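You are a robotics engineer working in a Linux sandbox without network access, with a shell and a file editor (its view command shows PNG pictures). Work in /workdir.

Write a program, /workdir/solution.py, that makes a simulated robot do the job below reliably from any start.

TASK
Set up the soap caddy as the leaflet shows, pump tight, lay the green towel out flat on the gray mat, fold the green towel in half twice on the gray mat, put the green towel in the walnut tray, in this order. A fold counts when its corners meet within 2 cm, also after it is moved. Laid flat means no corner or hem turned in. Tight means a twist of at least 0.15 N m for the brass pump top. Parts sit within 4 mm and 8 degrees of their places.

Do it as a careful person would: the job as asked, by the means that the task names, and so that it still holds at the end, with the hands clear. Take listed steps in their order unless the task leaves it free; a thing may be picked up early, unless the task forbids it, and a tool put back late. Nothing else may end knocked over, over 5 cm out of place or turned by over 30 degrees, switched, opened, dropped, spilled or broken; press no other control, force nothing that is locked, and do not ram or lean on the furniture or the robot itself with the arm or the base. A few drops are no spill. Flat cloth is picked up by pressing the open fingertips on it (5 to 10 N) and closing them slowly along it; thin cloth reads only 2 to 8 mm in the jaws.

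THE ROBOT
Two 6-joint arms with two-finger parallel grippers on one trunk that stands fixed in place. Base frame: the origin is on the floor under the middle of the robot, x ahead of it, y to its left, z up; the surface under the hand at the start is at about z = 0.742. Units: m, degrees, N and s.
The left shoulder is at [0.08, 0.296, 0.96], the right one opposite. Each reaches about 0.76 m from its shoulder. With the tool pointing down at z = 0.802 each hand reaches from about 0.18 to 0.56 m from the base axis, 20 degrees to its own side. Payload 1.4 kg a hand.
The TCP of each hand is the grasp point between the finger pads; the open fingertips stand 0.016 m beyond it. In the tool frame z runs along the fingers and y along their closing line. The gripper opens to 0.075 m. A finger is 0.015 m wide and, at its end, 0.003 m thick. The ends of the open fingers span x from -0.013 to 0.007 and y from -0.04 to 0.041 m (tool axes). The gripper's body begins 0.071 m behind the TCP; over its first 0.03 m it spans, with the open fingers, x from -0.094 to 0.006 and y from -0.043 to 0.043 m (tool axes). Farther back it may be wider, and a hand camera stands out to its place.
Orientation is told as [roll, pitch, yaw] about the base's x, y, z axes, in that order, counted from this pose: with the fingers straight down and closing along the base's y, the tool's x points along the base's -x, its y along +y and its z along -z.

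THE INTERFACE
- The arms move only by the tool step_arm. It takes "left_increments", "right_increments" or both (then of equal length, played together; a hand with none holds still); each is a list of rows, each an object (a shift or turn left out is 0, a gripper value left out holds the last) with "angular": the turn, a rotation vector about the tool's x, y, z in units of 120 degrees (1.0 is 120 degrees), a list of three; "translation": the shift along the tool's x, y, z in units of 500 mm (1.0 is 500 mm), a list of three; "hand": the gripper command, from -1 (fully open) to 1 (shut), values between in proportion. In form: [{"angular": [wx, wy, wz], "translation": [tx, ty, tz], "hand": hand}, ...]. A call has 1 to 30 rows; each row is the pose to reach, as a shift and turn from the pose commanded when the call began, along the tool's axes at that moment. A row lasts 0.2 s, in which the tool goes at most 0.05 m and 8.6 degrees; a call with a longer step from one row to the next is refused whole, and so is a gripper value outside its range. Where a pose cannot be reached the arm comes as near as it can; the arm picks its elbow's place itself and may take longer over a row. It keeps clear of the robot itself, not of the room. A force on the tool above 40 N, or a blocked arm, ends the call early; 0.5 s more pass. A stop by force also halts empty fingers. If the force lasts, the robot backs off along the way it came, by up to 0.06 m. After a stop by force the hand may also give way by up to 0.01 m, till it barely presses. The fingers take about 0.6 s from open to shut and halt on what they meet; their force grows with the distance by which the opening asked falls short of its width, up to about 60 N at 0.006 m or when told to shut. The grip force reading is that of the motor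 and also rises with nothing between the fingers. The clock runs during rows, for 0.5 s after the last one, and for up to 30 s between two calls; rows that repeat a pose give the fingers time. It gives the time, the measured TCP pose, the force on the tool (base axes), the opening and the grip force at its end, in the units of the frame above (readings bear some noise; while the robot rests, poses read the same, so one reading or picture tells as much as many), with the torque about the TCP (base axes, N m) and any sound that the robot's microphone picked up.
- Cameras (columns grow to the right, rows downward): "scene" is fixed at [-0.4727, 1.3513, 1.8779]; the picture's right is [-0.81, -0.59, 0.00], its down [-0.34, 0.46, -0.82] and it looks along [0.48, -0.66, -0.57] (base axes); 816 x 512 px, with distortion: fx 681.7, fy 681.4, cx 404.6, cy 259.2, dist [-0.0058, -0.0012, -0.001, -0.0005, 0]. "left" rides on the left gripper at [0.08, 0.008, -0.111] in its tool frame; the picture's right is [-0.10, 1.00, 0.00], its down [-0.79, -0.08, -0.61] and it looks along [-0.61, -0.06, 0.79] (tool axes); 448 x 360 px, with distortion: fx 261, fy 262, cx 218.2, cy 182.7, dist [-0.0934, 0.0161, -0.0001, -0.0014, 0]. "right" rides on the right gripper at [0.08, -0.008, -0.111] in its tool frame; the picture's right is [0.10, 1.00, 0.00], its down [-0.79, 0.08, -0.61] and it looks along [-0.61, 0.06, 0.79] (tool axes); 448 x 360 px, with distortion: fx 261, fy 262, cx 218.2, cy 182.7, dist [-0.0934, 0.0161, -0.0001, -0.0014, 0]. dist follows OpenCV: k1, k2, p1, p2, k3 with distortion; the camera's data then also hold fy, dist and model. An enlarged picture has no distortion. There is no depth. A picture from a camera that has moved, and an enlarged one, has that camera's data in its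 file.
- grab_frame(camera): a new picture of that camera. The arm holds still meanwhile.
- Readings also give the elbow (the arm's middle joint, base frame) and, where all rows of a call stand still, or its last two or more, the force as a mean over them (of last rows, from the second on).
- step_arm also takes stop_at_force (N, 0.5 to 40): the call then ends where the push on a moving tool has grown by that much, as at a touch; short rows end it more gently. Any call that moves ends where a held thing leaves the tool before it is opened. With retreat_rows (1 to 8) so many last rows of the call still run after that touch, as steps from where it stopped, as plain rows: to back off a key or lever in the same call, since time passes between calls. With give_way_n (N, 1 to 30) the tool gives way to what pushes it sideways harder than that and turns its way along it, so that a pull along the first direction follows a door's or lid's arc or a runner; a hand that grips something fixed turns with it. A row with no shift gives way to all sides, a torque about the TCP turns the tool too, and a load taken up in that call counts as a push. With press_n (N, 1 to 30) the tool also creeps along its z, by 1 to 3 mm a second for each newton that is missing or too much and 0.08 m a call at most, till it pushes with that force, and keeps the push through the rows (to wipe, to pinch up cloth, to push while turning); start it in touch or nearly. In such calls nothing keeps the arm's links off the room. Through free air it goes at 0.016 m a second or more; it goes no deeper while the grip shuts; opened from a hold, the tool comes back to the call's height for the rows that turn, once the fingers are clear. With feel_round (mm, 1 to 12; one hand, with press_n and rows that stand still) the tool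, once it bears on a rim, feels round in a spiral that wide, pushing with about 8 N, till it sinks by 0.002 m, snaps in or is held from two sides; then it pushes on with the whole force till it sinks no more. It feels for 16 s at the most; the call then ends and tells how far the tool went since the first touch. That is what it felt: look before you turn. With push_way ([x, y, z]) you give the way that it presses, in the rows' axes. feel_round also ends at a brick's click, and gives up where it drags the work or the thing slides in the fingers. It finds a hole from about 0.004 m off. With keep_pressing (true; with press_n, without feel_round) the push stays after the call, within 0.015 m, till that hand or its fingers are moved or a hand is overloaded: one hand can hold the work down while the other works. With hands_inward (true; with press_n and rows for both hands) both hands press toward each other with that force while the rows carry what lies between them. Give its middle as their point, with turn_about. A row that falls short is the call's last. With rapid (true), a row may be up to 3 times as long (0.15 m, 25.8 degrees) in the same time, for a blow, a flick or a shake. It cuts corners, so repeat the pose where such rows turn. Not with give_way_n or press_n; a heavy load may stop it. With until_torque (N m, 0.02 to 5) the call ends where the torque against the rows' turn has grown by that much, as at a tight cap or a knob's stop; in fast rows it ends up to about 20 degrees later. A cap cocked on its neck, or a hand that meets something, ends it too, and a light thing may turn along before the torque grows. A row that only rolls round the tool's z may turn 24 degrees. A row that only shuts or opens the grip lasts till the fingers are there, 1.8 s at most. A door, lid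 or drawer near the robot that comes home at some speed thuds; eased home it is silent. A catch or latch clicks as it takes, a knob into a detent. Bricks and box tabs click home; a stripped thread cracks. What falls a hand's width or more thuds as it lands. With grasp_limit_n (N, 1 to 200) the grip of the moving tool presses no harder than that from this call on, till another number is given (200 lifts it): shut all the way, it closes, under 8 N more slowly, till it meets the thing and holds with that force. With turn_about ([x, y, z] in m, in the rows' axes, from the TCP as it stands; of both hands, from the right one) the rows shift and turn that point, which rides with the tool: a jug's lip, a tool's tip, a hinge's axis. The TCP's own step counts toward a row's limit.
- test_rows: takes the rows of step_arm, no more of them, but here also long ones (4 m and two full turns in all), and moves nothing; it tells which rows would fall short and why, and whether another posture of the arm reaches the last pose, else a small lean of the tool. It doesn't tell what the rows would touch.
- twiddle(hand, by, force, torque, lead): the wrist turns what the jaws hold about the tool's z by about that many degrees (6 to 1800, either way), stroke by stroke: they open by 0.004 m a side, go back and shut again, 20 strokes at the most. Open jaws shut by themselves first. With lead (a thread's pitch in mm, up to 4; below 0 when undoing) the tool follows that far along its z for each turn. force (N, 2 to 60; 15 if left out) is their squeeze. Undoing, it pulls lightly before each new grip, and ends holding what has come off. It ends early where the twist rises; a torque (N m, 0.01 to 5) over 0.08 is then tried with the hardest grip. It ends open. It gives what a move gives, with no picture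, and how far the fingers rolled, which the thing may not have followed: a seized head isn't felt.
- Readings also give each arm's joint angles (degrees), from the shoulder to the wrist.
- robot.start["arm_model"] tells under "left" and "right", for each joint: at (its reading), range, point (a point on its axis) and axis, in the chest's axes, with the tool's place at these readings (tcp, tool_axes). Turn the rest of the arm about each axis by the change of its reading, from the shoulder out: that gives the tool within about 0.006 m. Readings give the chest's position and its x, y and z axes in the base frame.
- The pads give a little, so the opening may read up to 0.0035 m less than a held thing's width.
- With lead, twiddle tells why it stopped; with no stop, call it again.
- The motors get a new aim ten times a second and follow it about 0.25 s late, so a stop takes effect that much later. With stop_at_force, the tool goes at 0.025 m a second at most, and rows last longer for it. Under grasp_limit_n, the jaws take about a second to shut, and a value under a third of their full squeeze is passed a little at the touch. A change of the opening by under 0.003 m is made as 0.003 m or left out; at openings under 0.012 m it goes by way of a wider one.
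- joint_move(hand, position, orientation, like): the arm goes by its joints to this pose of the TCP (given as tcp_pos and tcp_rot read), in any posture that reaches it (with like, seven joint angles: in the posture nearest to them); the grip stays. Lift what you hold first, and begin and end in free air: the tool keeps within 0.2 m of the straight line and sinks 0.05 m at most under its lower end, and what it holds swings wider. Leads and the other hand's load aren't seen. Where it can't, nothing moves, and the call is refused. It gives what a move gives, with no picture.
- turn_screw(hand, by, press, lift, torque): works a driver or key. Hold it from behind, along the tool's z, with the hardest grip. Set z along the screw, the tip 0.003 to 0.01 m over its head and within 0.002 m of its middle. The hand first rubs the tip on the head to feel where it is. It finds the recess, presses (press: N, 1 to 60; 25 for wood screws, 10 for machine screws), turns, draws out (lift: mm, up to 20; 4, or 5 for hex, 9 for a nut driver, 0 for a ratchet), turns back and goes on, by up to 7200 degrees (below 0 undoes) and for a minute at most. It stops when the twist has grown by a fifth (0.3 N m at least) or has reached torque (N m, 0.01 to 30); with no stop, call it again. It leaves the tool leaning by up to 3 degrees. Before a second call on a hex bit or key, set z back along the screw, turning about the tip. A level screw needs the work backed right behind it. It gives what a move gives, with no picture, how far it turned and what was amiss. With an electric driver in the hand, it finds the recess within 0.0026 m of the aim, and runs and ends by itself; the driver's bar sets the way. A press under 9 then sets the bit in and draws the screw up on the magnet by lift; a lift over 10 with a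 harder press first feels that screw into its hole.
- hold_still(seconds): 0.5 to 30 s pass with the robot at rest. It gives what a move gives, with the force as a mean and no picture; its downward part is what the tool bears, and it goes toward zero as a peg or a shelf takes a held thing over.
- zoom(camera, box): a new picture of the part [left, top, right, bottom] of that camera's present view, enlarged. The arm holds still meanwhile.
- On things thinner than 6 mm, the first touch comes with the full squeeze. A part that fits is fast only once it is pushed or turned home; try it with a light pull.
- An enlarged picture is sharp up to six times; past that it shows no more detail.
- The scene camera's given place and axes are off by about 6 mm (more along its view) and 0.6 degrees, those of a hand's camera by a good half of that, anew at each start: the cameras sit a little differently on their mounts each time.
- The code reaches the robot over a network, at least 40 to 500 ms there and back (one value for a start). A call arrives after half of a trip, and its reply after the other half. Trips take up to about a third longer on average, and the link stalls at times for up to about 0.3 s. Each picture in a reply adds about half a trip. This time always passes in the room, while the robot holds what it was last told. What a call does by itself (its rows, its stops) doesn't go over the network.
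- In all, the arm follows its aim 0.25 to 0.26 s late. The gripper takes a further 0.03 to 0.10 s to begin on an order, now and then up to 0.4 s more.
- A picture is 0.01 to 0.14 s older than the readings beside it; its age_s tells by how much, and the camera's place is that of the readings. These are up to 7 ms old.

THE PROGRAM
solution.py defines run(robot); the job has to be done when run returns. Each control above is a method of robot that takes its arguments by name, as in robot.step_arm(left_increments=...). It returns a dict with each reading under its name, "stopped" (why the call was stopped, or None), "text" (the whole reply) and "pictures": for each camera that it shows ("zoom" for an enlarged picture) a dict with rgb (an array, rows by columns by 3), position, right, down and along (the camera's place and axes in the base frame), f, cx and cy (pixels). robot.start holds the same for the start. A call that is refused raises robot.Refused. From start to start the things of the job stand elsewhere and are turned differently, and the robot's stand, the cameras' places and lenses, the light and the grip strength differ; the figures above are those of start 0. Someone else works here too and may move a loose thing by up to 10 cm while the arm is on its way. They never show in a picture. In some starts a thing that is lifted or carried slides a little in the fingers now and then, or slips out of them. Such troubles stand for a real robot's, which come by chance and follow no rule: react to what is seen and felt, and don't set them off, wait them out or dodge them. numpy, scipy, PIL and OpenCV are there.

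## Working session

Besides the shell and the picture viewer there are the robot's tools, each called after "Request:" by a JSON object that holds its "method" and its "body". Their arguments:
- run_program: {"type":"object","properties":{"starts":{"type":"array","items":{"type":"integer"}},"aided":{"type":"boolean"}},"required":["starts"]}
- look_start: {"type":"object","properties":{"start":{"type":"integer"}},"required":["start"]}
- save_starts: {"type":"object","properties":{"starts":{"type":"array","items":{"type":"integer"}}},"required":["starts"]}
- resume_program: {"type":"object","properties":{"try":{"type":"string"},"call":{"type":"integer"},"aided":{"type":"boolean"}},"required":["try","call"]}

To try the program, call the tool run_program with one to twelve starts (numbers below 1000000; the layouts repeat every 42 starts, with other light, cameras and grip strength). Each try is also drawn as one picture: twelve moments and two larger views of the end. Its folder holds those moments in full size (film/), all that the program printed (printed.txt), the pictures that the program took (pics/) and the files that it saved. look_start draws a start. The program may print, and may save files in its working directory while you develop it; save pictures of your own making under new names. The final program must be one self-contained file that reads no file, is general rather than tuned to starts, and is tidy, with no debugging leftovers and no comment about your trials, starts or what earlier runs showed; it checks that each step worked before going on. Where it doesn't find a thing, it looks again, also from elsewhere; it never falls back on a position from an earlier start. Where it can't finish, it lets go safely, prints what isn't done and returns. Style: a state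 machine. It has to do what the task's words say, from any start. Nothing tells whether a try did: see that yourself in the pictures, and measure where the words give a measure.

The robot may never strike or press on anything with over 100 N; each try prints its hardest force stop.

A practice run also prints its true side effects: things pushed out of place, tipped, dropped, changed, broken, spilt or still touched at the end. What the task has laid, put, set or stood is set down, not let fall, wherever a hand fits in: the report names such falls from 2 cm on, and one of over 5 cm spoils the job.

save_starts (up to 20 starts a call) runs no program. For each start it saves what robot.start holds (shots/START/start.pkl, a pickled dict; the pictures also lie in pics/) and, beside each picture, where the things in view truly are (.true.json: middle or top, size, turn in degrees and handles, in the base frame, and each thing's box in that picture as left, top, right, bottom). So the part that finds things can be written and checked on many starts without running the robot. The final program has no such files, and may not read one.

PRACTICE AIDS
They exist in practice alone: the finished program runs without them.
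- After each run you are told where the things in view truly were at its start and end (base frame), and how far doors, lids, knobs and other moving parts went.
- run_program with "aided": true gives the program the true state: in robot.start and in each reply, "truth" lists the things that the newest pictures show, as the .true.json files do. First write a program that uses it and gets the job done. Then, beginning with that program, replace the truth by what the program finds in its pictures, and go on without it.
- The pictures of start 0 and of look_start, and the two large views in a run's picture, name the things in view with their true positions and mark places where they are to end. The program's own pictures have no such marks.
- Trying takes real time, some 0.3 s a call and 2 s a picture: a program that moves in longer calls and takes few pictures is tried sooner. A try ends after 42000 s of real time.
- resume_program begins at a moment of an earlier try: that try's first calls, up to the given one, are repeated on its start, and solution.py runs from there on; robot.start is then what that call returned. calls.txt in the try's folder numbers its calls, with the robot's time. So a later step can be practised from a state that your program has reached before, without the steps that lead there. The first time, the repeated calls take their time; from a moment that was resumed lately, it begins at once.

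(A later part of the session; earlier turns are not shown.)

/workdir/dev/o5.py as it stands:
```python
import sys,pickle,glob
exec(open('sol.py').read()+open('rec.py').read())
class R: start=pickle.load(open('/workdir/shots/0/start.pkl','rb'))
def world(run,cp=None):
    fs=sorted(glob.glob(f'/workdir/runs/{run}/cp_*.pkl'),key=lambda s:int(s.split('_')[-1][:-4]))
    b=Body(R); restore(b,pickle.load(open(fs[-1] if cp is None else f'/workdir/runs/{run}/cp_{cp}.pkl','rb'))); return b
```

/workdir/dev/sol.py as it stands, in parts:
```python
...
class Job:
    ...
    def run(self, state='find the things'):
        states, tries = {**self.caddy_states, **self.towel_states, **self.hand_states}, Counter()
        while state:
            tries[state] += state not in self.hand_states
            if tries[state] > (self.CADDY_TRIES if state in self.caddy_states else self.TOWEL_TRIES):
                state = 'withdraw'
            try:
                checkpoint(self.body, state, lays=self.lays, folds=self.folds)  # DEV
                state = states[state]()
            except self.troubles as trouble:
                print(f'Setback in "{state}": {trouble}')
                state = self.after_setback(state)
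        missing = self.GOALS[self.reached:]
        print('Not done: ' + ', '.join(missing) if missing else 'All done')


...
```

```bash
cd /workdir/dev; cat x.py; cat t_job.py; cat dry.py; for r in ../runs/052* ../runs/053*; do echo $(basename $r) $(grep -o "== [a-z]* \|look f[0-9] a[0-9.]*\|mis [0-9]*\|edge -\?1\|Setback[^:]*: .*" $r/out.txt | sed 's/== look //; s/== //; s/look //; s/Setback in//; s/seat //' | tr '\n' ' ' | cut -c1-520); done
```

```text
def own(rec): return np.array(true_of(rec,'towel')['own_corners'])
def tell(rec,tag=''):
    g=true_of(rec,'towel')
    if g: print('!!',rec.n,tag,str((own(rec)*1e3).astype(int).tolist()).replace(', ',','),g.get('lies_open'),g.get('top_z'))
def scene(rec,at,w=.5,tag=''):
    p=pickle.load(open('/workdir/shots/%d/start.pkl'%(int(os.getcwd().split('start')[-1])%42),'rb'))['pictures']['scene']
    l=apply(inverse(stated_camera(p)),np.array(at,float)); u=np.array([p['cx'],p['cy']])+p['f']*l[:2]/l[2]; h=p['f']*w/l[2]/2
    rec.zoom(camera='scene',box=[int(v) for v in (u[0]-1.24*h,u[1]-h,u[0]+1.24*h,u[1]+h)])
_pinit=Patch.__init__
def _logged_patch(s,views,*a,**k):
    _pinit(s,views,*a,**k)
    if not os.getcwd().startswith('/workdir/runs'): return
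    W=[v.shows(s.chart.points)*1. for v in views]
    im=sum(sample(v.rgb,v.project(s.chart.points))*w[...,None] for v,w in zip(views,W))/np.maximum(sum(W),1)[...,None]
    im=np.clip(im[:,:,::-1]*1.3,0,255).astype(np.uint8).copy()
    for P,c in ((s.outline,(255,255,0)),(s.unsure,(0,0,255))):
        u=np.round(s.chart.cells(P)).astype(int)[::3]; im[u[:,1],u[:,0]]=c
    im=im.transpose(1,0,2)[::-1,::-1]; im=im[100:300,70:330].copy() if len(im)>300 else np.pad(cv2.resize(im,(200,200)),((0,0),(30,30),(0,0))); cv2.putText(im,str(views[-1].n),(2,12),0,.45,(0,255,255),1)
    cv2.imwrite('patch_%04d.png'%views[-1].n,im)
Patch.__init__=_logged_patch
Job.TOWEL_TRIES=18
def note(s,tag,level=0):
    rec=s.body.robot; g=true_of(rec,'towel'); t=''
    if g:
        c=own(rec); t=str(((c-s.centre())*1e3).astype(int).tolist()).replace(' ','')+' %.2f'%g['lies_open']
        if tag.startswith('look f1'): t=str(((c[[0,1]]-c[[3,2]])*np.sign(c[0,2]-c[3,2])*1e3)[np.argsort(-c[:2,1]),:2].round().astype(int).tolist())
        if tag.startswith(('look f2','tray')):
            u=unit((c.mean(0)-g['centre'])*[1,1,0]); sg=np.sign(u[1]); u=heading(bearing(u)+sg*35*DEG); d=(c[np.argsort(c[:,2])]-c.mean(0))*1e3
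            t='out %s far %s spread %.0f'%((d@u).round(),(d@np.cross(u,UP)*sg).round(),cdist(d[:,:2],d[:,:2]).max())
        if tag.startswith('look f0'): print(t); t='%.2f'%g['lies_open']
    print('!!' if level>1 else '--',rec.n,tag,t)
    if level==1: scene(rec,s.centre()+.08*UP,.5)
def main(rec):
    Job(rec).run()
exec(open('o5.py').read())
import io,contextlib
note=lambda *a:None
def poly_patch(P):
    P=np.array(P)
    def votes(s,views,colour,solids=()):
        m=np.zeros(s.points.shape[:2],np.uint8); cv2.fillPoly(m,[np.round(s.cells(P)).astype(np.int32)],1); return m*1.,np.ones(m.shape)
    Chart.votes=votes; return Patch([],P.mean(0),[])
def rect(c,l,w): return [c+[sx*w/2,sy*l/2,0] for sx,sy in ((1,1),(1,-1),(-1,-1),(-1,1))]
def drive(s,paths,**k):
    for a,p in paths.items(): a.joints=np.array(p[-1]); a.width=max(a.opening,.004)
    return True
Body.drive=drive
def send(s,**k):
    for a in (s.left,s.right):
        if a.side+'_increments' in k: a.width=.004
    return True
Body.send=send; Body.picture=lambda s,a,*k:None; Hands.drift=lambda *a:np.zeros(3)
Laundry.look_in_tray=lambda s:s.look_at(s.body.right,s.tray.centre(),4)
Body.picture=lambda s,a,*k:SimpleNamespace(eye=(a.pose()@a.rig.mount())[:3,3])
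def make(mx,my):
    b=world('049_start0'); T=b.things; d=np.array([mx,my,0])-T['mat'].pose[:3,3]*[1,1,0]
    for t in T.values(): t.pose=shift(d)@t.pose
    T['leaflet'].pose=shift([mx+.2,my+.18,TABLE])
    b.unseen['right']=Solid(shift([.5,my-1.09,1]),(2,1,2))
    for n in ('bottle','pump','candle','dish','soap'): Seat(T,n).assume_filled(0)
    l=Laundry(b,Scout(b)); l.hands.stand_by(b.left); l.hands.stand_by(b.right); return b,l
def seen(P): p=poly_patch(P); Hands.patch=lambda *a:p; return p
def shake(l,arm):
    c=l.centre(); l.hands.stand_by(l.body.other(arm)); l.hands.pinch({arm:l.hands.poise(arm,c+[0,.1*arm.way,0],[0],.05)}); l.take_heap=lambda p:arm
    y=(.19 if arm.way>0 else -.24)-.405*arm.way; l.shake_out(seen([c+[-.04,y,0],c+[.05,y+.15*arm.way,0],c+[-.13,y+.15*arm.way,0]]))
def lay(l,way,ang):
    c=l.centre(); A=[c+[.125*way,.175,0],c+[.125*way,-.175,0]]
    if ang: A=[c+[-.1,.215,0],c+[.1,-.07,0]] if ang>0 else [c+[.1,.07,0],c+[-.1,-.215,0]]
    l.lay_out([(p,unit(c-.05*AHEAD*abs(ang)-p)) for p in A],way)
def heap(l):
    c=l.centre(); l.trail(l.take_heap(seen(rect(c+[.23,-.42,0],.2,.14))))
def stow(l): c=l.centre(); l.stow(seen(rect(np.array([SX(c),c[1]+(.085-DR(c))*(-1 if c[1]>.03 else 1),.742]),.18,.13)))
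SX=lambda c:c[0]+.05-np.clip(c[0]+.05-.42,0,.11)
DR=lambda c:np.clip(.178+.3-.39-c[1]*(1 if c[1]>.03 else -1),0,.09)
def fold2(l):
    c=l.centre(); m=np.array([SX(c),c[1],.742]); p=poly_patch(rect(m,.355,.128)); seen(rect(m+DR(c)*l.folder().way*LEFT,.355,.128)); l.fold_across(p)
steps=dict(heap=heap,shakeL=lambda l:shake(l,l.body.left),shakeR=lambda l:shake(l,l.body.right),layP=lambda l:lay(l,1,1),layM=lambda l:lay(l,1,-1),layF=lambda l:lay(l,1,0),layN=lambda l:lay(l,-1,0),
 fold1=lambda l:l.fold_lengthwise([poly_patch(rect(l.centre(),.355,.255)),seen(rect(l.centre()+(SX(l.centre())-l.centre()[0]-.065)*AHEAD,.355,.255))][0]),fold2=fold2,stow=stow)
for m in [(.355,.155),(.355,-.045),(.405,-.095),(.455,.155),(.455,-.045),(.505,.005),(.455,.055)]:
    for n,f in steps.items():
        if len(sys.argv)>1 and n not in sys.argv: continue
        b,l=make(*m); o=io.StringIO()
        try:
            with contextlib.redirect_stdout(o):
                seen(rect(l.centre(),.3,.2)); l.look(); f(l); l.look()
            if len(sys.argv)>1: print(m,n,o.getvalue().replace('\n',' ').replace('course ','').replace('. ',' ').replace('  ',' '))
        except Setback as e: print(m,n,e,[(t.name,t.lineno) for t in traceback.extract_tb(e.__traceback__)[2:]])
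052_start1 find set tighten find f0 a0.28 mis 122 shake f0 a0.62 mis 93 open edge 1 f0 a0.99 mis 11 fold f1 a1.06 mis 7 fold f2 a1.03 mis 7 put mis 8 withdraw
052_start15 find set tighten find f0 a0.28 mis 115 shake f0 a0.45 mis 100 open edge 1 f0 a0.50 mis 102 shake "shake the towel out": the towel slipped or caught on something set let f0 a0.57 mis 84 open edge 1 f0 a0.99 mis 8 fold f1 a1.01 mis 5 fold f2 a1.02 mis 7 put mis 7 f2 a0.97 mis 7 put mis 9 withdraw
052_start18 find set tighten find f0 a0.26 mis 126 shake "shake the towel out": the hands would meet set let f0 a0.25 mis 117 shake f0 a0.56 mis 86 open edge 1 f0 a0.90 mis 34 lay edge -1 f0 a0.89 mis 23 lay edge 1 f0 a0.97 mis 15 lay edge -1 f0 a0.92 mis 18 lay edge 1 f0 a0.98 mis 8 fold f1 a1.02 mis 6 fold f2 a1.01 mis 7 put mis 7 withdraw
052_start19 find set "set the pump on": no clear way for the left arm set let set tighten "the candle": no clear way for the left arm set let find f0 a0.27 mis 131 shake f0 a0.56 mis 85 open edge 1 f0 a0.98 mis 12 fold f1 a1.02 mis 13 shake f0 a0.56 mis 83 open edge 1 f0 a0.99 mis 10 fold f1 a1.03 mis 5 fold f2 a1.01 mis 12 shake "shake the towel out": the towel hangs in a lump set let f0 a0.17 mis 158 shake f0 a0.45 mis 96 open edge 1 f0 a0.63 mis 83 shake f0 a0.44 mis 94 open edge 1
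052_start2 find set "set the pump on": the pump has moved set let set "set the pump on": the pump has moved set let set tighten "tighten the pump": the pump is not on the bottle set let tighten "tighten the pump": the pump is not on the bottle set let tighten "tighten the pump": the pump is not on the bottle set let tighten "tighten the pump": the pump is not on the bottle set let tighten "tighten the pump": the pump is not on the bottle set let withdraw
052_start3 find set tighten find f0 a0.29 mis 117 shake "shake the towel out": the hands would meet set let f0 a0.40 mis 98 shake f0 a0.53 mis 90 open edge 1 f0 a0.90 mis 31 lay edge -1 f0 a0.88 mis 38 lay edge 1 f0 a0.96 mis 19 lay edge -1 f0 a0.92 mis 30 lay edge 1 f0 a0.93 mis 21 lay edge -1 f0 a0.92 mis 27 shake f0 a0.46 mis 111 open edge 1 f0 a0.75 mis 50 lay edge -1 "lay the towel flat": the hands would meet set let f0 a0.77 mis 51 lay edge 1 f0 a0.84 mis 34 lay edge -1 "lay the
052_start30 find set tighten "the candle": no clear way for the left arm set let find f0 a0.33 mis 123 shake f0 a0.43 mis 97 open edge 1 f0 a0.60 mis 90 shake f0 a0.55 mis 87 open edge 1 f0 a0.95 mis 19 lay edge -1 f0 a0.90 mis 27 lay edge 1 f0 a0.98 mis 12 fold f1 a1.00 mis 7 fold f2 a0.96 mis 8 put mis 7 withdraw
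052_start37 find set tighten find f0 a0.26 mis 122 shake "shake the towel out": the towel hangs in a lump set let f0 a0.33 mis 101 shake f0 a0.56 mis 80 open "open the towel": the jaws missed the towel set let f0 a0.56 mis 87 shake "shake the towel out": the jaws missed the towel set let f0 a0.57 mis 82 open edge 1 f0 a0.96 mis 32 lay edge -1 f0 a0.97 mis 19 lay edge 1 f0 a1.00 mis 10 fold "fold the towel": the hands would meet set let f0 a1.00 mis 7 fold "fold the towel": the hands would
052_start4 find set tighten find f0 a0.31 mis 123 shake f0 a0.57 mis 95 open edge 1 f0 a0.96 mis 15 lay edge -1 f0 a0.97 mis 13 fold "fold the towel": the hands would meet set let f0 a0.99 mis 11 fold "fold the towel": the hands would meet set let f0 a1.00 mis 11 fold f1 a1.04 mis 6 fold f2 a1.04 mis 8 put mis 8 withdraw
052_start5 find set tighten "the candle": the candle slipped out of the jaws set let find f0 a0.24 mis 130 shake f0 a0.52 mis 93 open edge 1 f0 a0.96 mis 34 lay edge -1 f0 a0.78 mis 32 lay edge 1 f0 a0.98 mis 10 fold f1 a1.02 mis 5 fold f2 a1.02 mis 8 put mis 7 withdraw
052_start6 find set tighten "the candle": no clear way for the left arm set let "the dish": no clear way for the left arm set "set down": no clear way for the left arm let find f0 a0.27 mis 123 shake f0 a0.43 mis 104 open edge 1 f0 a0.45 mis 110 shake f0 a0.53 mis 99 open edge 1 f0 a0.85 mis 57 lay edge 1 f0 a0.98 mis 23 lay edge -1 f0 a0.82 mis 26 lay edge 1 f0 a0.97 mis 11 fold f1 a0.99 mis 7 fold f2 a1.00 mis 10 put mis 18 f2 a0.99 mis 12 shake "shake the towel out": the towel hangs
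052_start7 find set tighten find f0 a0.31 mis 118 shake f0 a0.39 mis 99 shake f0 a0.48 mis 106 open edge 1 f0 a0.99 mis 8 fold f1 a1.03 mis 7 fold f2 a1.04 mis 9 put mis 8 withdraw
053_start10 find set tighten find f0 a0.32 mis 112 shake f0 a0.41 mis 97 open edge 1 f0 a1.00 mis 18 lay edge 1 f0 a1.00 mis 8 lay edge 1 f0 a1.01 mis 8 lay edge -1 f0 a0.92 mis 24 lay edge 1 f0 a1.02 mis 7 fold f1 a1.08 mis 14 shake f0 a0.60 mis 91 open edge 1 f0 a0.88 mis 32 lay edge 1 f0 a1.00 mis 9 fold f1 a1.05 mis 16 shake f0 a0.58 mis 81 open edge 1 f0 a0.98 mis 15 lay edge 1 f0 a1.00 mis 14 lay edge 1 f0 a1.00 mis 11 lay edge -1 f0 a0.92 mis 20 lay edge 1 f0 a0.99 mis 11 fold
053_start11 find set "set the pump on": the pump has moved set let set tighten "the soap": the soap met something set let find f0 a0.29 mis 119 shake f0 a0.53 mis 102 open edge 1 f0 a0.97 mis 13 fold f1 a1.02 mis 5 fold f2 a1.00 mis 7 put mis 7 withdraw
053_start12 find set tighten "the soap": the soap has moved set let find f0 a0.26 mis 119 shake f0 a0.56 mis 89 open edge 1 f0 a0.97 mis 17 lay edge 1 f0 a0.98 mis 14 lay edge 1 f0 a0.98 mis 12 fold f1 a1.05 mis 11 fold f2 a1.00 mis 9 put mis 11 f2 a0.97 mis 11 put mis 15 f2 a0.91 mis 13 shake f0 a0.54 mis 77 open edge 1 f0 a0.49 mis 78 shake f0 a0.54 mis 86 open edge 1 f0 a0.95 mis 18 lay edge 1 f0 a0.97 mis 15 lay edge 1 f0 a0.97 mis 17 lay edge -1 f0 a0.94 mis 23 lay edge 1 f0 a0
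053_start14 find set tighten find f0 a0.31 mis 117 shake f0 a0.57 mis 86 open edge 1 f0 a0.98 mis 15 fold f1 a1.01 mis 5 fold f2 a1.07 mis 9 put mis 10 withdraw
053_start2 find "the bottle": no way to take the bottle set let "the bottle": no way to take the bottle set let "the bottle": no way to take the bottle set let "the bottle": no way to take the bottle set let "the bottle": no way to take the bottle set let withdraw
053_start21 find set tighten "the candle": the candle does not sit in its place set let "the soap": the soap slipped out of the jaws set let "the soap": no place for the left camera to from set let "the soap": no place for the left camera to from set let "the soap": no place for the left camera to from set let "the soap": no place for the left camera to from set let withdraw
053_start22 find set tighten find f0 a0.31 mis 115 shake f0 a0.56 mis 99 open edge 1 f0 a0.87 mis 24 lay edge 1 f0 a0.85 mis 28 lay edge 1 f0 a0.80 mis 33 lay edge -1 f0 a0.81 mis 37 lay edge 1 f0 a0.75 mis 37 lay edge 1 f0 a0.72 mis 39 shake f0 a0.54 mis 83 open edge 1 f0 a0.92 mis 35 lay edge 1 f0 a0.95 mis 16 lay edge 1 f0 a0.96 mis 17 lay edge -1 f0 a0.92 mis 15 lay edge 1 f0 a0.97 mis 13 fold f1 a1.04 mis 7 fold f2 a1.00 mis 6 put mis 11 f2 a0.92 mis 10 shake f0 a0.55 mis 91 open
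053_start25 find set tighten find f0 a0.26 mis 130 shake f0 a0.51 mis 88 open edge 1 f0 a0.95 mis 14 lay edge 1 f0 a0.97 mis 11 fold f1 a1.05 mis 9 fold f2 a1.04 mis 7 put mis 9 withdraw
053_start32 find set tighten find f0 a0.23 mis 137 shake f0 a0.51 mis 92 open edge 1 f0 a0.97 mis 12 fold f1 a1.02 mis 5 fold f2 a1.05 mis 7 put mis 7 withdraw
053_start39 find set tighten find f0 a0.27 mis 122 shake f0 a0.43 mis 93 open edge 1 f0 a0.79 mis 42 lay edge 1 f0 a0.75 mis 45 lay edge 1 f0 a0.77 mis 41 lay edge -1 f0 a0.88 mis 34 lay edge 1 f0 a0.92 mis 24 lay edge 1 f0 a0.89 mis 26 shake f0 a0.55 mis 88 open edge 1 f0 a0.82 mis 38 lay edge 1 f0 a0.93 mis 28 lay edge 1 f0 a0.91 mis 24 lay edge -1 f0 a0.90 mis 24 lay edge 1 f0 a0.96 mis 11 fold f1 a0.99 mis 8 fold f2 a0.99 mis 8 put mis 7 withdraw
053_start8 find set tighten find f0 a0.24 mis 133 shake f0 a0.38 mis 100 shake f0 a0.44 mis 88 open edge 1 f0 a0.94 mis 24 lay edge 1 f0 a0.91 mis 23 lay edge 1 f0 a0.94 mis 22 lay edge -1 f0 a0.95 mis 15 lay edge 1 f0 a0.97 mis 12 fold f1 a1.02 mis 10 fold f2 a1.02 mis 12 shake "shake the towel out": the towel hangs in a lump set let f0 a0.20 mis 148 shake f0 a0.55 mis 86 open edge 1 f0 a0.93 mis 22 lay edge 1 f0 a0.92 mis 26 lay edge 1 f0 a0.93 mis 26 lay edge -1 f0 a0.94 mis 18 lay
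053_start9 find set tighten find f0 a0.27 mis 117 shake f0 a0.57 mis 85 open edge 1 f0 a0.92 mis 34 lay edge 1 f0 a0.97 mis 12 fold f1 a1.03 mis 9 fold f2 a1.05 mis 9 shake "shake the towel out": the towel hangs in a lump set let f0 a0.21 mis 128 shake "shake the towel out": the jaws missed the towel set let f0 a0.21 mis 129 shake "shake the towel out": the towel hangs in a lump set let f0 a0.22 mis 130 shake "shake the towel out": the towel hangs in a lump set let f0 a0.20 mis 143 shake
```

```bash
cd /workdir/dev; for r in ../runs/052* ../runs/053*; do grep -h "look f[12]\|tray a" $r/out.txt | sed "s/.*!! /$(basename $r) /" | cut -c1-170; done
```

```text
052_start1 570 look f1 a1.06 [368. 139.] mis 7 over -14 [[5, -7], [0, 1]]
052_start1 591 look f2 a1.03 [190. 138.] mis 7 over -16 out [ 0. -0.  6. -6.] far [-0.  1.  1. -2.] spread 12
052_start1 610 tray a0.96 [186. 133.] mis 8 over -12 at [7. 5.] out [-5. -0.  8. -4.] far [ 0. -1.  0.  1.] spread 13
052_start15 619 look f1 a1.01 [361. 137.] mis 5 over -14 [[-1, -1], [5, 8]]
052_start15 636 look f2 a1.02 [182. 140.] mis 7 over -28 out [ 1. -0.  7. -8.] far [ 2. -0.  1. -2.] spread 15
052_start15 654 tray a0.95 [179. 136.] mis 7 over -13 at [  5. -12.] out [ 2.  1.  5. -8.] far [-1. -2.  1.  2.] spread 13
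052_start15 677 look f2 a0.97 [177. 138.] mis 7 over 272 out [ 2.  1.  5. -8.] far [-1. -2.  1.  2.] spread 13
052_start15 695 tray a0.96 [182. 134.] mis 9 over -10 at [12. -2.] out [  2.   2.   6. -10.] far [-1. -2. -0.  4.] spread 16
052_start18 726 look f1 a1.02 [365. 138.] mis 6 over -17 [[-5, 4], [7, 11]]
052_start18 743 look f2 a1.01 [185. 141.] mis 7 over -29 out [-5. -1. 10. -4.] far [ 6.  1. -2. -6.] spread 17
052_start18 762 tray a0.96 [181. 133.] mis 7 over -20 at [ 4. -1.] out [ 0. -1.  7. -6.] far [ 4.  1. -3. -2.] spread 13
052_start19 479 look f1 a1.02 [372. 141.] mis 13 over 6 [[20, -18], [-6, 1]]
052_start19 571 look f1 a1.03 [364. 139.] mis 5 over -2 [[15, -8], [-2, 2]]
052_start19 592 look f2 a1.01 [190. 144.] mis 12 over -2 out [-8. -9. 16.  1.] far [  4.   5.   2. -11.] spread 25
052_start30 716 look f1 a1.00 [355. 139.] mis 7 over -25 [[8, -4], [2, 3]]
052_start30 733 look f2 a0.96 [186. 136.] mis 8 over -43 out [ 1. -1.  8. -8.] far [ 2.  6. -1. -7.] spread 17
052_start30 751 tray a0.97 [187. 135.] mis 7 over 1 at [13.  1.] out [  3.   1.   7. -11.] far [-2.  0.  0.  2.] spread 18
052_start37 670 look f1 a1.01 [369. 137.] mis 7 over 1 [[-7, 9], [23, 21]]
052_start37 687 look f2 a1.00 [184. 137.] mis 6 over -22 out [-6.  4.  0.  1.] far [  4.  -1.  10. -13.] spread 23
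052_start37 706 tray a0.87 [169. 135.] mis 16 over -16 at [ 4. 10.] out [-2.  4. -1. -1.] far [  4.  -3.  10. -10.] spread 20
052_start37 733 look f2 a0.89 [176. 132.] mis 12 over 252 out [-2.  4. -1. -1.] far [  4.  -3.  10. -10.] spread 20
052_start4 561 look f1 a1.04 [366. 136.] mis 6 over -12 [[3, -8], [-3, -4]]
052_start4 578 look f2 a1.04 [188. 142.] mis 8 over -24 out [-1.  3.  4. -6.] far [-2. -3.  3.  3.] spread 10
052_start4 596 tray a1.01 [183. 138.] mis 8 over -15 at [6. 2.] out [-5.  4.  6. -5.] far [-3. -4.  4.  4.] spread 13
052_start5 703 look f1 a1.02 [362. 137.] mis 5 over -24 [[-1, 2], [3, 10]]
052_start5 720 look f2 a1.02 [185. 141.] mis 8 over -35 out [-2. -0.  9. -6.] far [ 1. -0.  2. -3.] spread 16
052_start5 738 tray a0.98 [179. 138.] mis 7 over -14 at [ 6. -8.] out [ 1.  1.  6. -8.] far [-1. -2.  1.  1.] spread 14
052_start6 675 look f1 a0.99 [362. 131.] mis 7 over -23 [[-47, 3], [-43, 7]]
052_start6 692 look f2 a1.00 [192. 138.] mis 10 over -61 out [ -3.  -4.  18. -10.] far [  8.   9. -25.   8.] spread 43
052_start6 711 tray a0.93 [179. 135.] mis 18 over -12 at [10. -3.] out [  2.  -1. -14.  14.] far [  6.   7.  16. -30.] spread 54
052_start6 734 look f2 a0.99 [183. 141.] mis 12 over 254 out [  2.  -1. -14.  14.] far [  6.   7.  16. -30.] spread 54
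052_start7 567 look f1 a1.03 [366. 137.] mis 7 over -14 [[1, -7], [-1, -1]]
052_start7 584 look f2 a1.04 [195. 144.] mis 9 over -50 out [-4. -3. 11. -5.] far [ 1.  1.  1. -3.] spread 16
052_start7 602 tray a1.00 [186. 135.] mis 8 over -7 at [ 2. -3.] out [-3. -0. 10. -6.] far [ 1. -5. -0.  4.] spread 16
053_start10 574 look f1 a1.08 [379. 142.] mis 14 over 1 c0 [[8, -8], [-4, -8]]
053_start10 678 look f1 a1.05 [378. 141.] mis 16 over 6 c1 [[12, -20], [-7, -10]]
053_start11 577 look f1 a1.02 [365. 138.] mis 5 over -5 c0 [[6, -14], [-2, -10]]
053_start11 594 look f2 a1.00 [186. 137.] mis 7 over -21 c40 out [-5.  5.  7. -7.] far [ 2.  1.  0. -4.] spread 14
053_start11 612 tray a0.97 [185. 132.] mis 7 over -15 at [ 1. -5.] out [-8.  6.  7. -5.] far [ 2. -2. -1.  1.] spread 15
053_start12 580 look f1 a1.05 [374. 142.] mis 11 over -16 c0 [[-3, 5], [11, 12]]
053_start12 597 look f2 a1.00 [184. 144.] mis 9 over -57 c102 out [-4.  1.  4. -1.] far [ 14.  12.  -8. -19.] spread 33
053_start12 615 tray a0.97 [177. 145.] mis 11 over -13 at [ -3. -12.] out [-3.  1.  5. -4.] far [ 14.  12. -10. -16.] spread 30
053_start12 642 look f2 a0.97 [177. 146.] mis 11 over 260 c7 out [-3.  1.  5. -4.] far [ 14.  12. -10. -16.] spread 30
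053_start12 660 tray a0.92 [165. 147.] mis 15 over -4 at [-10. -26.] out [-4. -1.  3.  1.] far [ 15.  12. -11. -16.] spread 32
053_start12 687 look f2 a0.91 [166. 146.] mis 13 over 266 c240 out [-4. -1.  3.  1.] far [ 15.  12. -11. -16.] spread 32
053_start12 938 look f1 a1.04 [372. 141.] mis 9 over -12 c0 [[-3, 9], [10, 18]]
053_start14 582 look f1 a1.01 [364. 135.] mis 5 over -16 c30 [[-1, 5], [-3, 8]]
053_start14 599 look f2 a1.07 [182. 148.] mis 9 over -28 c45 out [ 2.  6. -0. -8.] far [-6. -9.  8.  7.] spread 21
053_start14 618 tray a0.98 [176. 144.] mis 10 over -5 at [-5. -6.] out [ 4.  5. -0. -9.] far [-7. -9.  7. 10.] spread 24
053_start22 1046 look f1 a1.04 [368. 137.] mis 7 over -13 c0 [[-4, 9], [9, 12]]
053_start22 1063 look f2 a1.00 [186. 136.] mis 6 over -66 c10 out [-7.  3.  8. -5.] far [ 5.  1.  1. -7.] spread 16
053_start22 1082 tray a0.91 [180. 132.] mis 11 over -15 at [-7.  9.] out [-4.  2.  7. -5.] far [ 4.  1. -1. -4.] spread 12
053_start22 1105 look f2 a0.92 [179. 133.] mis 10 over 247 c8 out [-4.  2.  7. -5.] far [ 4.  1. -1. -4.] spread 12
053_start25 591 look f1 a1.05 [367. 139.] mis 9 over -8 c0 [[1, -7], [-1, -5]]
053_start25 608 look f2 a1.04 [185. 141.] mis 7 over -30 c28 out [  3.   8.   0. -12.] far [-0. -0.  2. -1.] spread 20
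053_start25 626 tray a0.95 [180. 134.] mis 9 over -8 at [-3. 10.] out [-5.  9.  5. -9.] far [-3. -3. -1.  6.] spread 21
053_start32 496 look f1 a1.02 [362. 134.] mis 5 over -13 c0 [[4, -9], [-4, -7]]
053_start32 513 look f2 a1.05 [186. 142.] mis 7 over -68 c86 out [  0.   7.   2. -10.] far [-5. -6.  5.  5.] spread 20
053_start32 531 tray a0.95 [176. 135.] mis 7 over -9 at [-14.  12.] out [-3.  2.  5. -4.] far [-8. -7.  6.  9.] spread 17
053_start39 938 look f1 a0.99 [369. 133.] mis 8 over 2 c0 [[10, -11], [-4, -7]]
053_start39 959 look f2 a0.99 [184. 136.] mis 8 over -9 c0 out [-3.  4.  3. -3.] far [ 2. -1.  4. -5.] spread 11
053_start39 977 tray a0.97 [184. 131.] mis 7 over -10 at [  2. -10.] out [-7.  4.  6. -4.] far [ 3. -5.  3. -0.] spread 14
053_start8 619 look f1 a1.02 [373. 141.] mis 10 over 9 c0 [[-7, 10], [17, 20]]
053_start8 640 look f2 a1.02 [186. 148.] mis 12 over -9 c198 out [-5.  2.  7. -4.] far [ 23. -12.  16. -27.] spread 49
053_start9 702 look f1 a1.03 [372. 137.] mis 9 over -2 c0 [[2, -10], [-8, -8]]
053_start9 723 look f2 a1.05 [192. 138.] mis 9 over -5 c269 out [  1.   8.   9. -19.] far [ 1. -3. -2.  5.] spread 29
053_start9 915 look f1 a1.03 [368. 134.] mis 7 over -7 c0 [[0, -10], [-1, -6]]
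053_start9 936 look f2 a1.06 [190. 142.] mis 7 over -9 c237 out [-1.  4.  4. -7.] far [-1. -3.  2.  3.] spread 13
053_start9 1047 look f1 a1.04 [374. 138.] mis 13 over -3 c0 [[6, -11], [-4, -6]]
```

```bash
cd /workdir/dev; for r in 053_start8 052_start37 053_start32; do awk '/== fold the towel/{buf=""} {buf=buf"\n"$0} /look f1/{print buf; exit}' ../runs/$r/out.txt | grep -v "^   \[" | sed 's/course //g; s/  */ /g' | cut -c1-260; done
```

```text
== fold the towel call 598 t=1126 cpu=125
poise left [256.4 148.5 742. ] 0.2 [ 0. -0.]
 drift left [ 0.7 -4. 0. ]
poise right [ 276.5 -158.9 742. ] 0.3 [ 0. -0.]
 drift right [-4. 0.7 0. ]
 pinched left 0.004 [ 7.3 -0.1 2.3]
 pinched right 0.0061 [ 6.3 -1. 1.4]
-- 605 pinched [[107,179,3],[127,-174,4],[-96,-184,5],[-121,162,3]] 0.94
 left [0. 0.] right [0. 0.]-- 608 apex [[105,180,3],[123,-176,4],[9,-175,82],[-13,162,78]] 0.59
 left [0. 0.] right [0. 0.] left [0. 0.] right [0. 0.]-- 611 over [[108,179,3],[123,-177,4],[79,-164,23],[58,185,18]] 0.50
 beyond 7 beyond 19== look at the towel call 615 t=1173 cpu=126
!! 619 look f1 a1.02 [373. 141.] mis 10 over 9 c0 [[-7, 10], [17, 20]]

== fold the towel call 646 t=988 cpu=108
poise left [228.7 92.4 742. ] 0.1 [ 0. -0.]
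 drift left [-1.3 -4. 0. ]
poise right [ 257.3 -217.1 742. ] 1.3 [-20. 10.]
 drift right [0. 4.7 0. ]
 pinched left 0.0037 [ 5.8 -0.5 4.4]
 pinched right 0.0041 [ 4.2 -4.6 0.3]
-- 653 pinched [[93,183,4],[126,-170,4],[-111,-189,1],[-132,154,13]] 0.92
 left [0. 0.] right [ 0. -10.] far [-1. -3.5 0. ]
 far [6.5 9. 0. ]
-- 656 apex [[89,183,4],[124,-170,4],[3,-173,74],[-22,157,86]] 0.56
 left [0. 0.] right [ 0. -10.] left [0. 0.] right [ 0. -10.]-- 659 over [[89,183,4],[124,-170,3],[75,-159,14],[50,178,29]] 0.50
== look at the towel call 662 t=1025 cpu=109
!! 670 look f1 a1.01 [369. 137.] mis 7 over 1 [[-7, 9], [23, 21]]

== fold the towel call 475 t=668 cpu=94
poise left [334.3 201. 742. ] 0.4 [ 0. -0.]
 drift left [ 1.5 -3.5 0. ]
poise right [ 345.2 -111.1 742. ] 0.3 [ 0. -0.]
 drift right [2.4 2.4 0. ]
 pinched left 0.004 [11.6 0.4 1.8]
 pinched right 0.0042 [ 8.9 -0.3 3.7]
-- 482 pinched [[-93,169,4],[-81,-178,6],[139,-174,11],[130,172,3]] 0.91
 left [0. 0.] right [0. 0.]-- 485 apex [[-58,167,77],[-48,-175,77],[69,-177,8],[57,179,3]] 0.58
 left [0. 0.] right [0. 0.] left [0. 0.] right [0. 0.]-- 488 over [[16,168,21],[33,-183,23],[73,-177,10],[56,178,3]] 0.52
 beyond 8 beyond 4== look at the towel call 492 t=704 cpu=95
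!! 496 look f1 a1.02 [362. 134.] mis 5 over -13 c0 [[4, -9], [-4, -7]]
```

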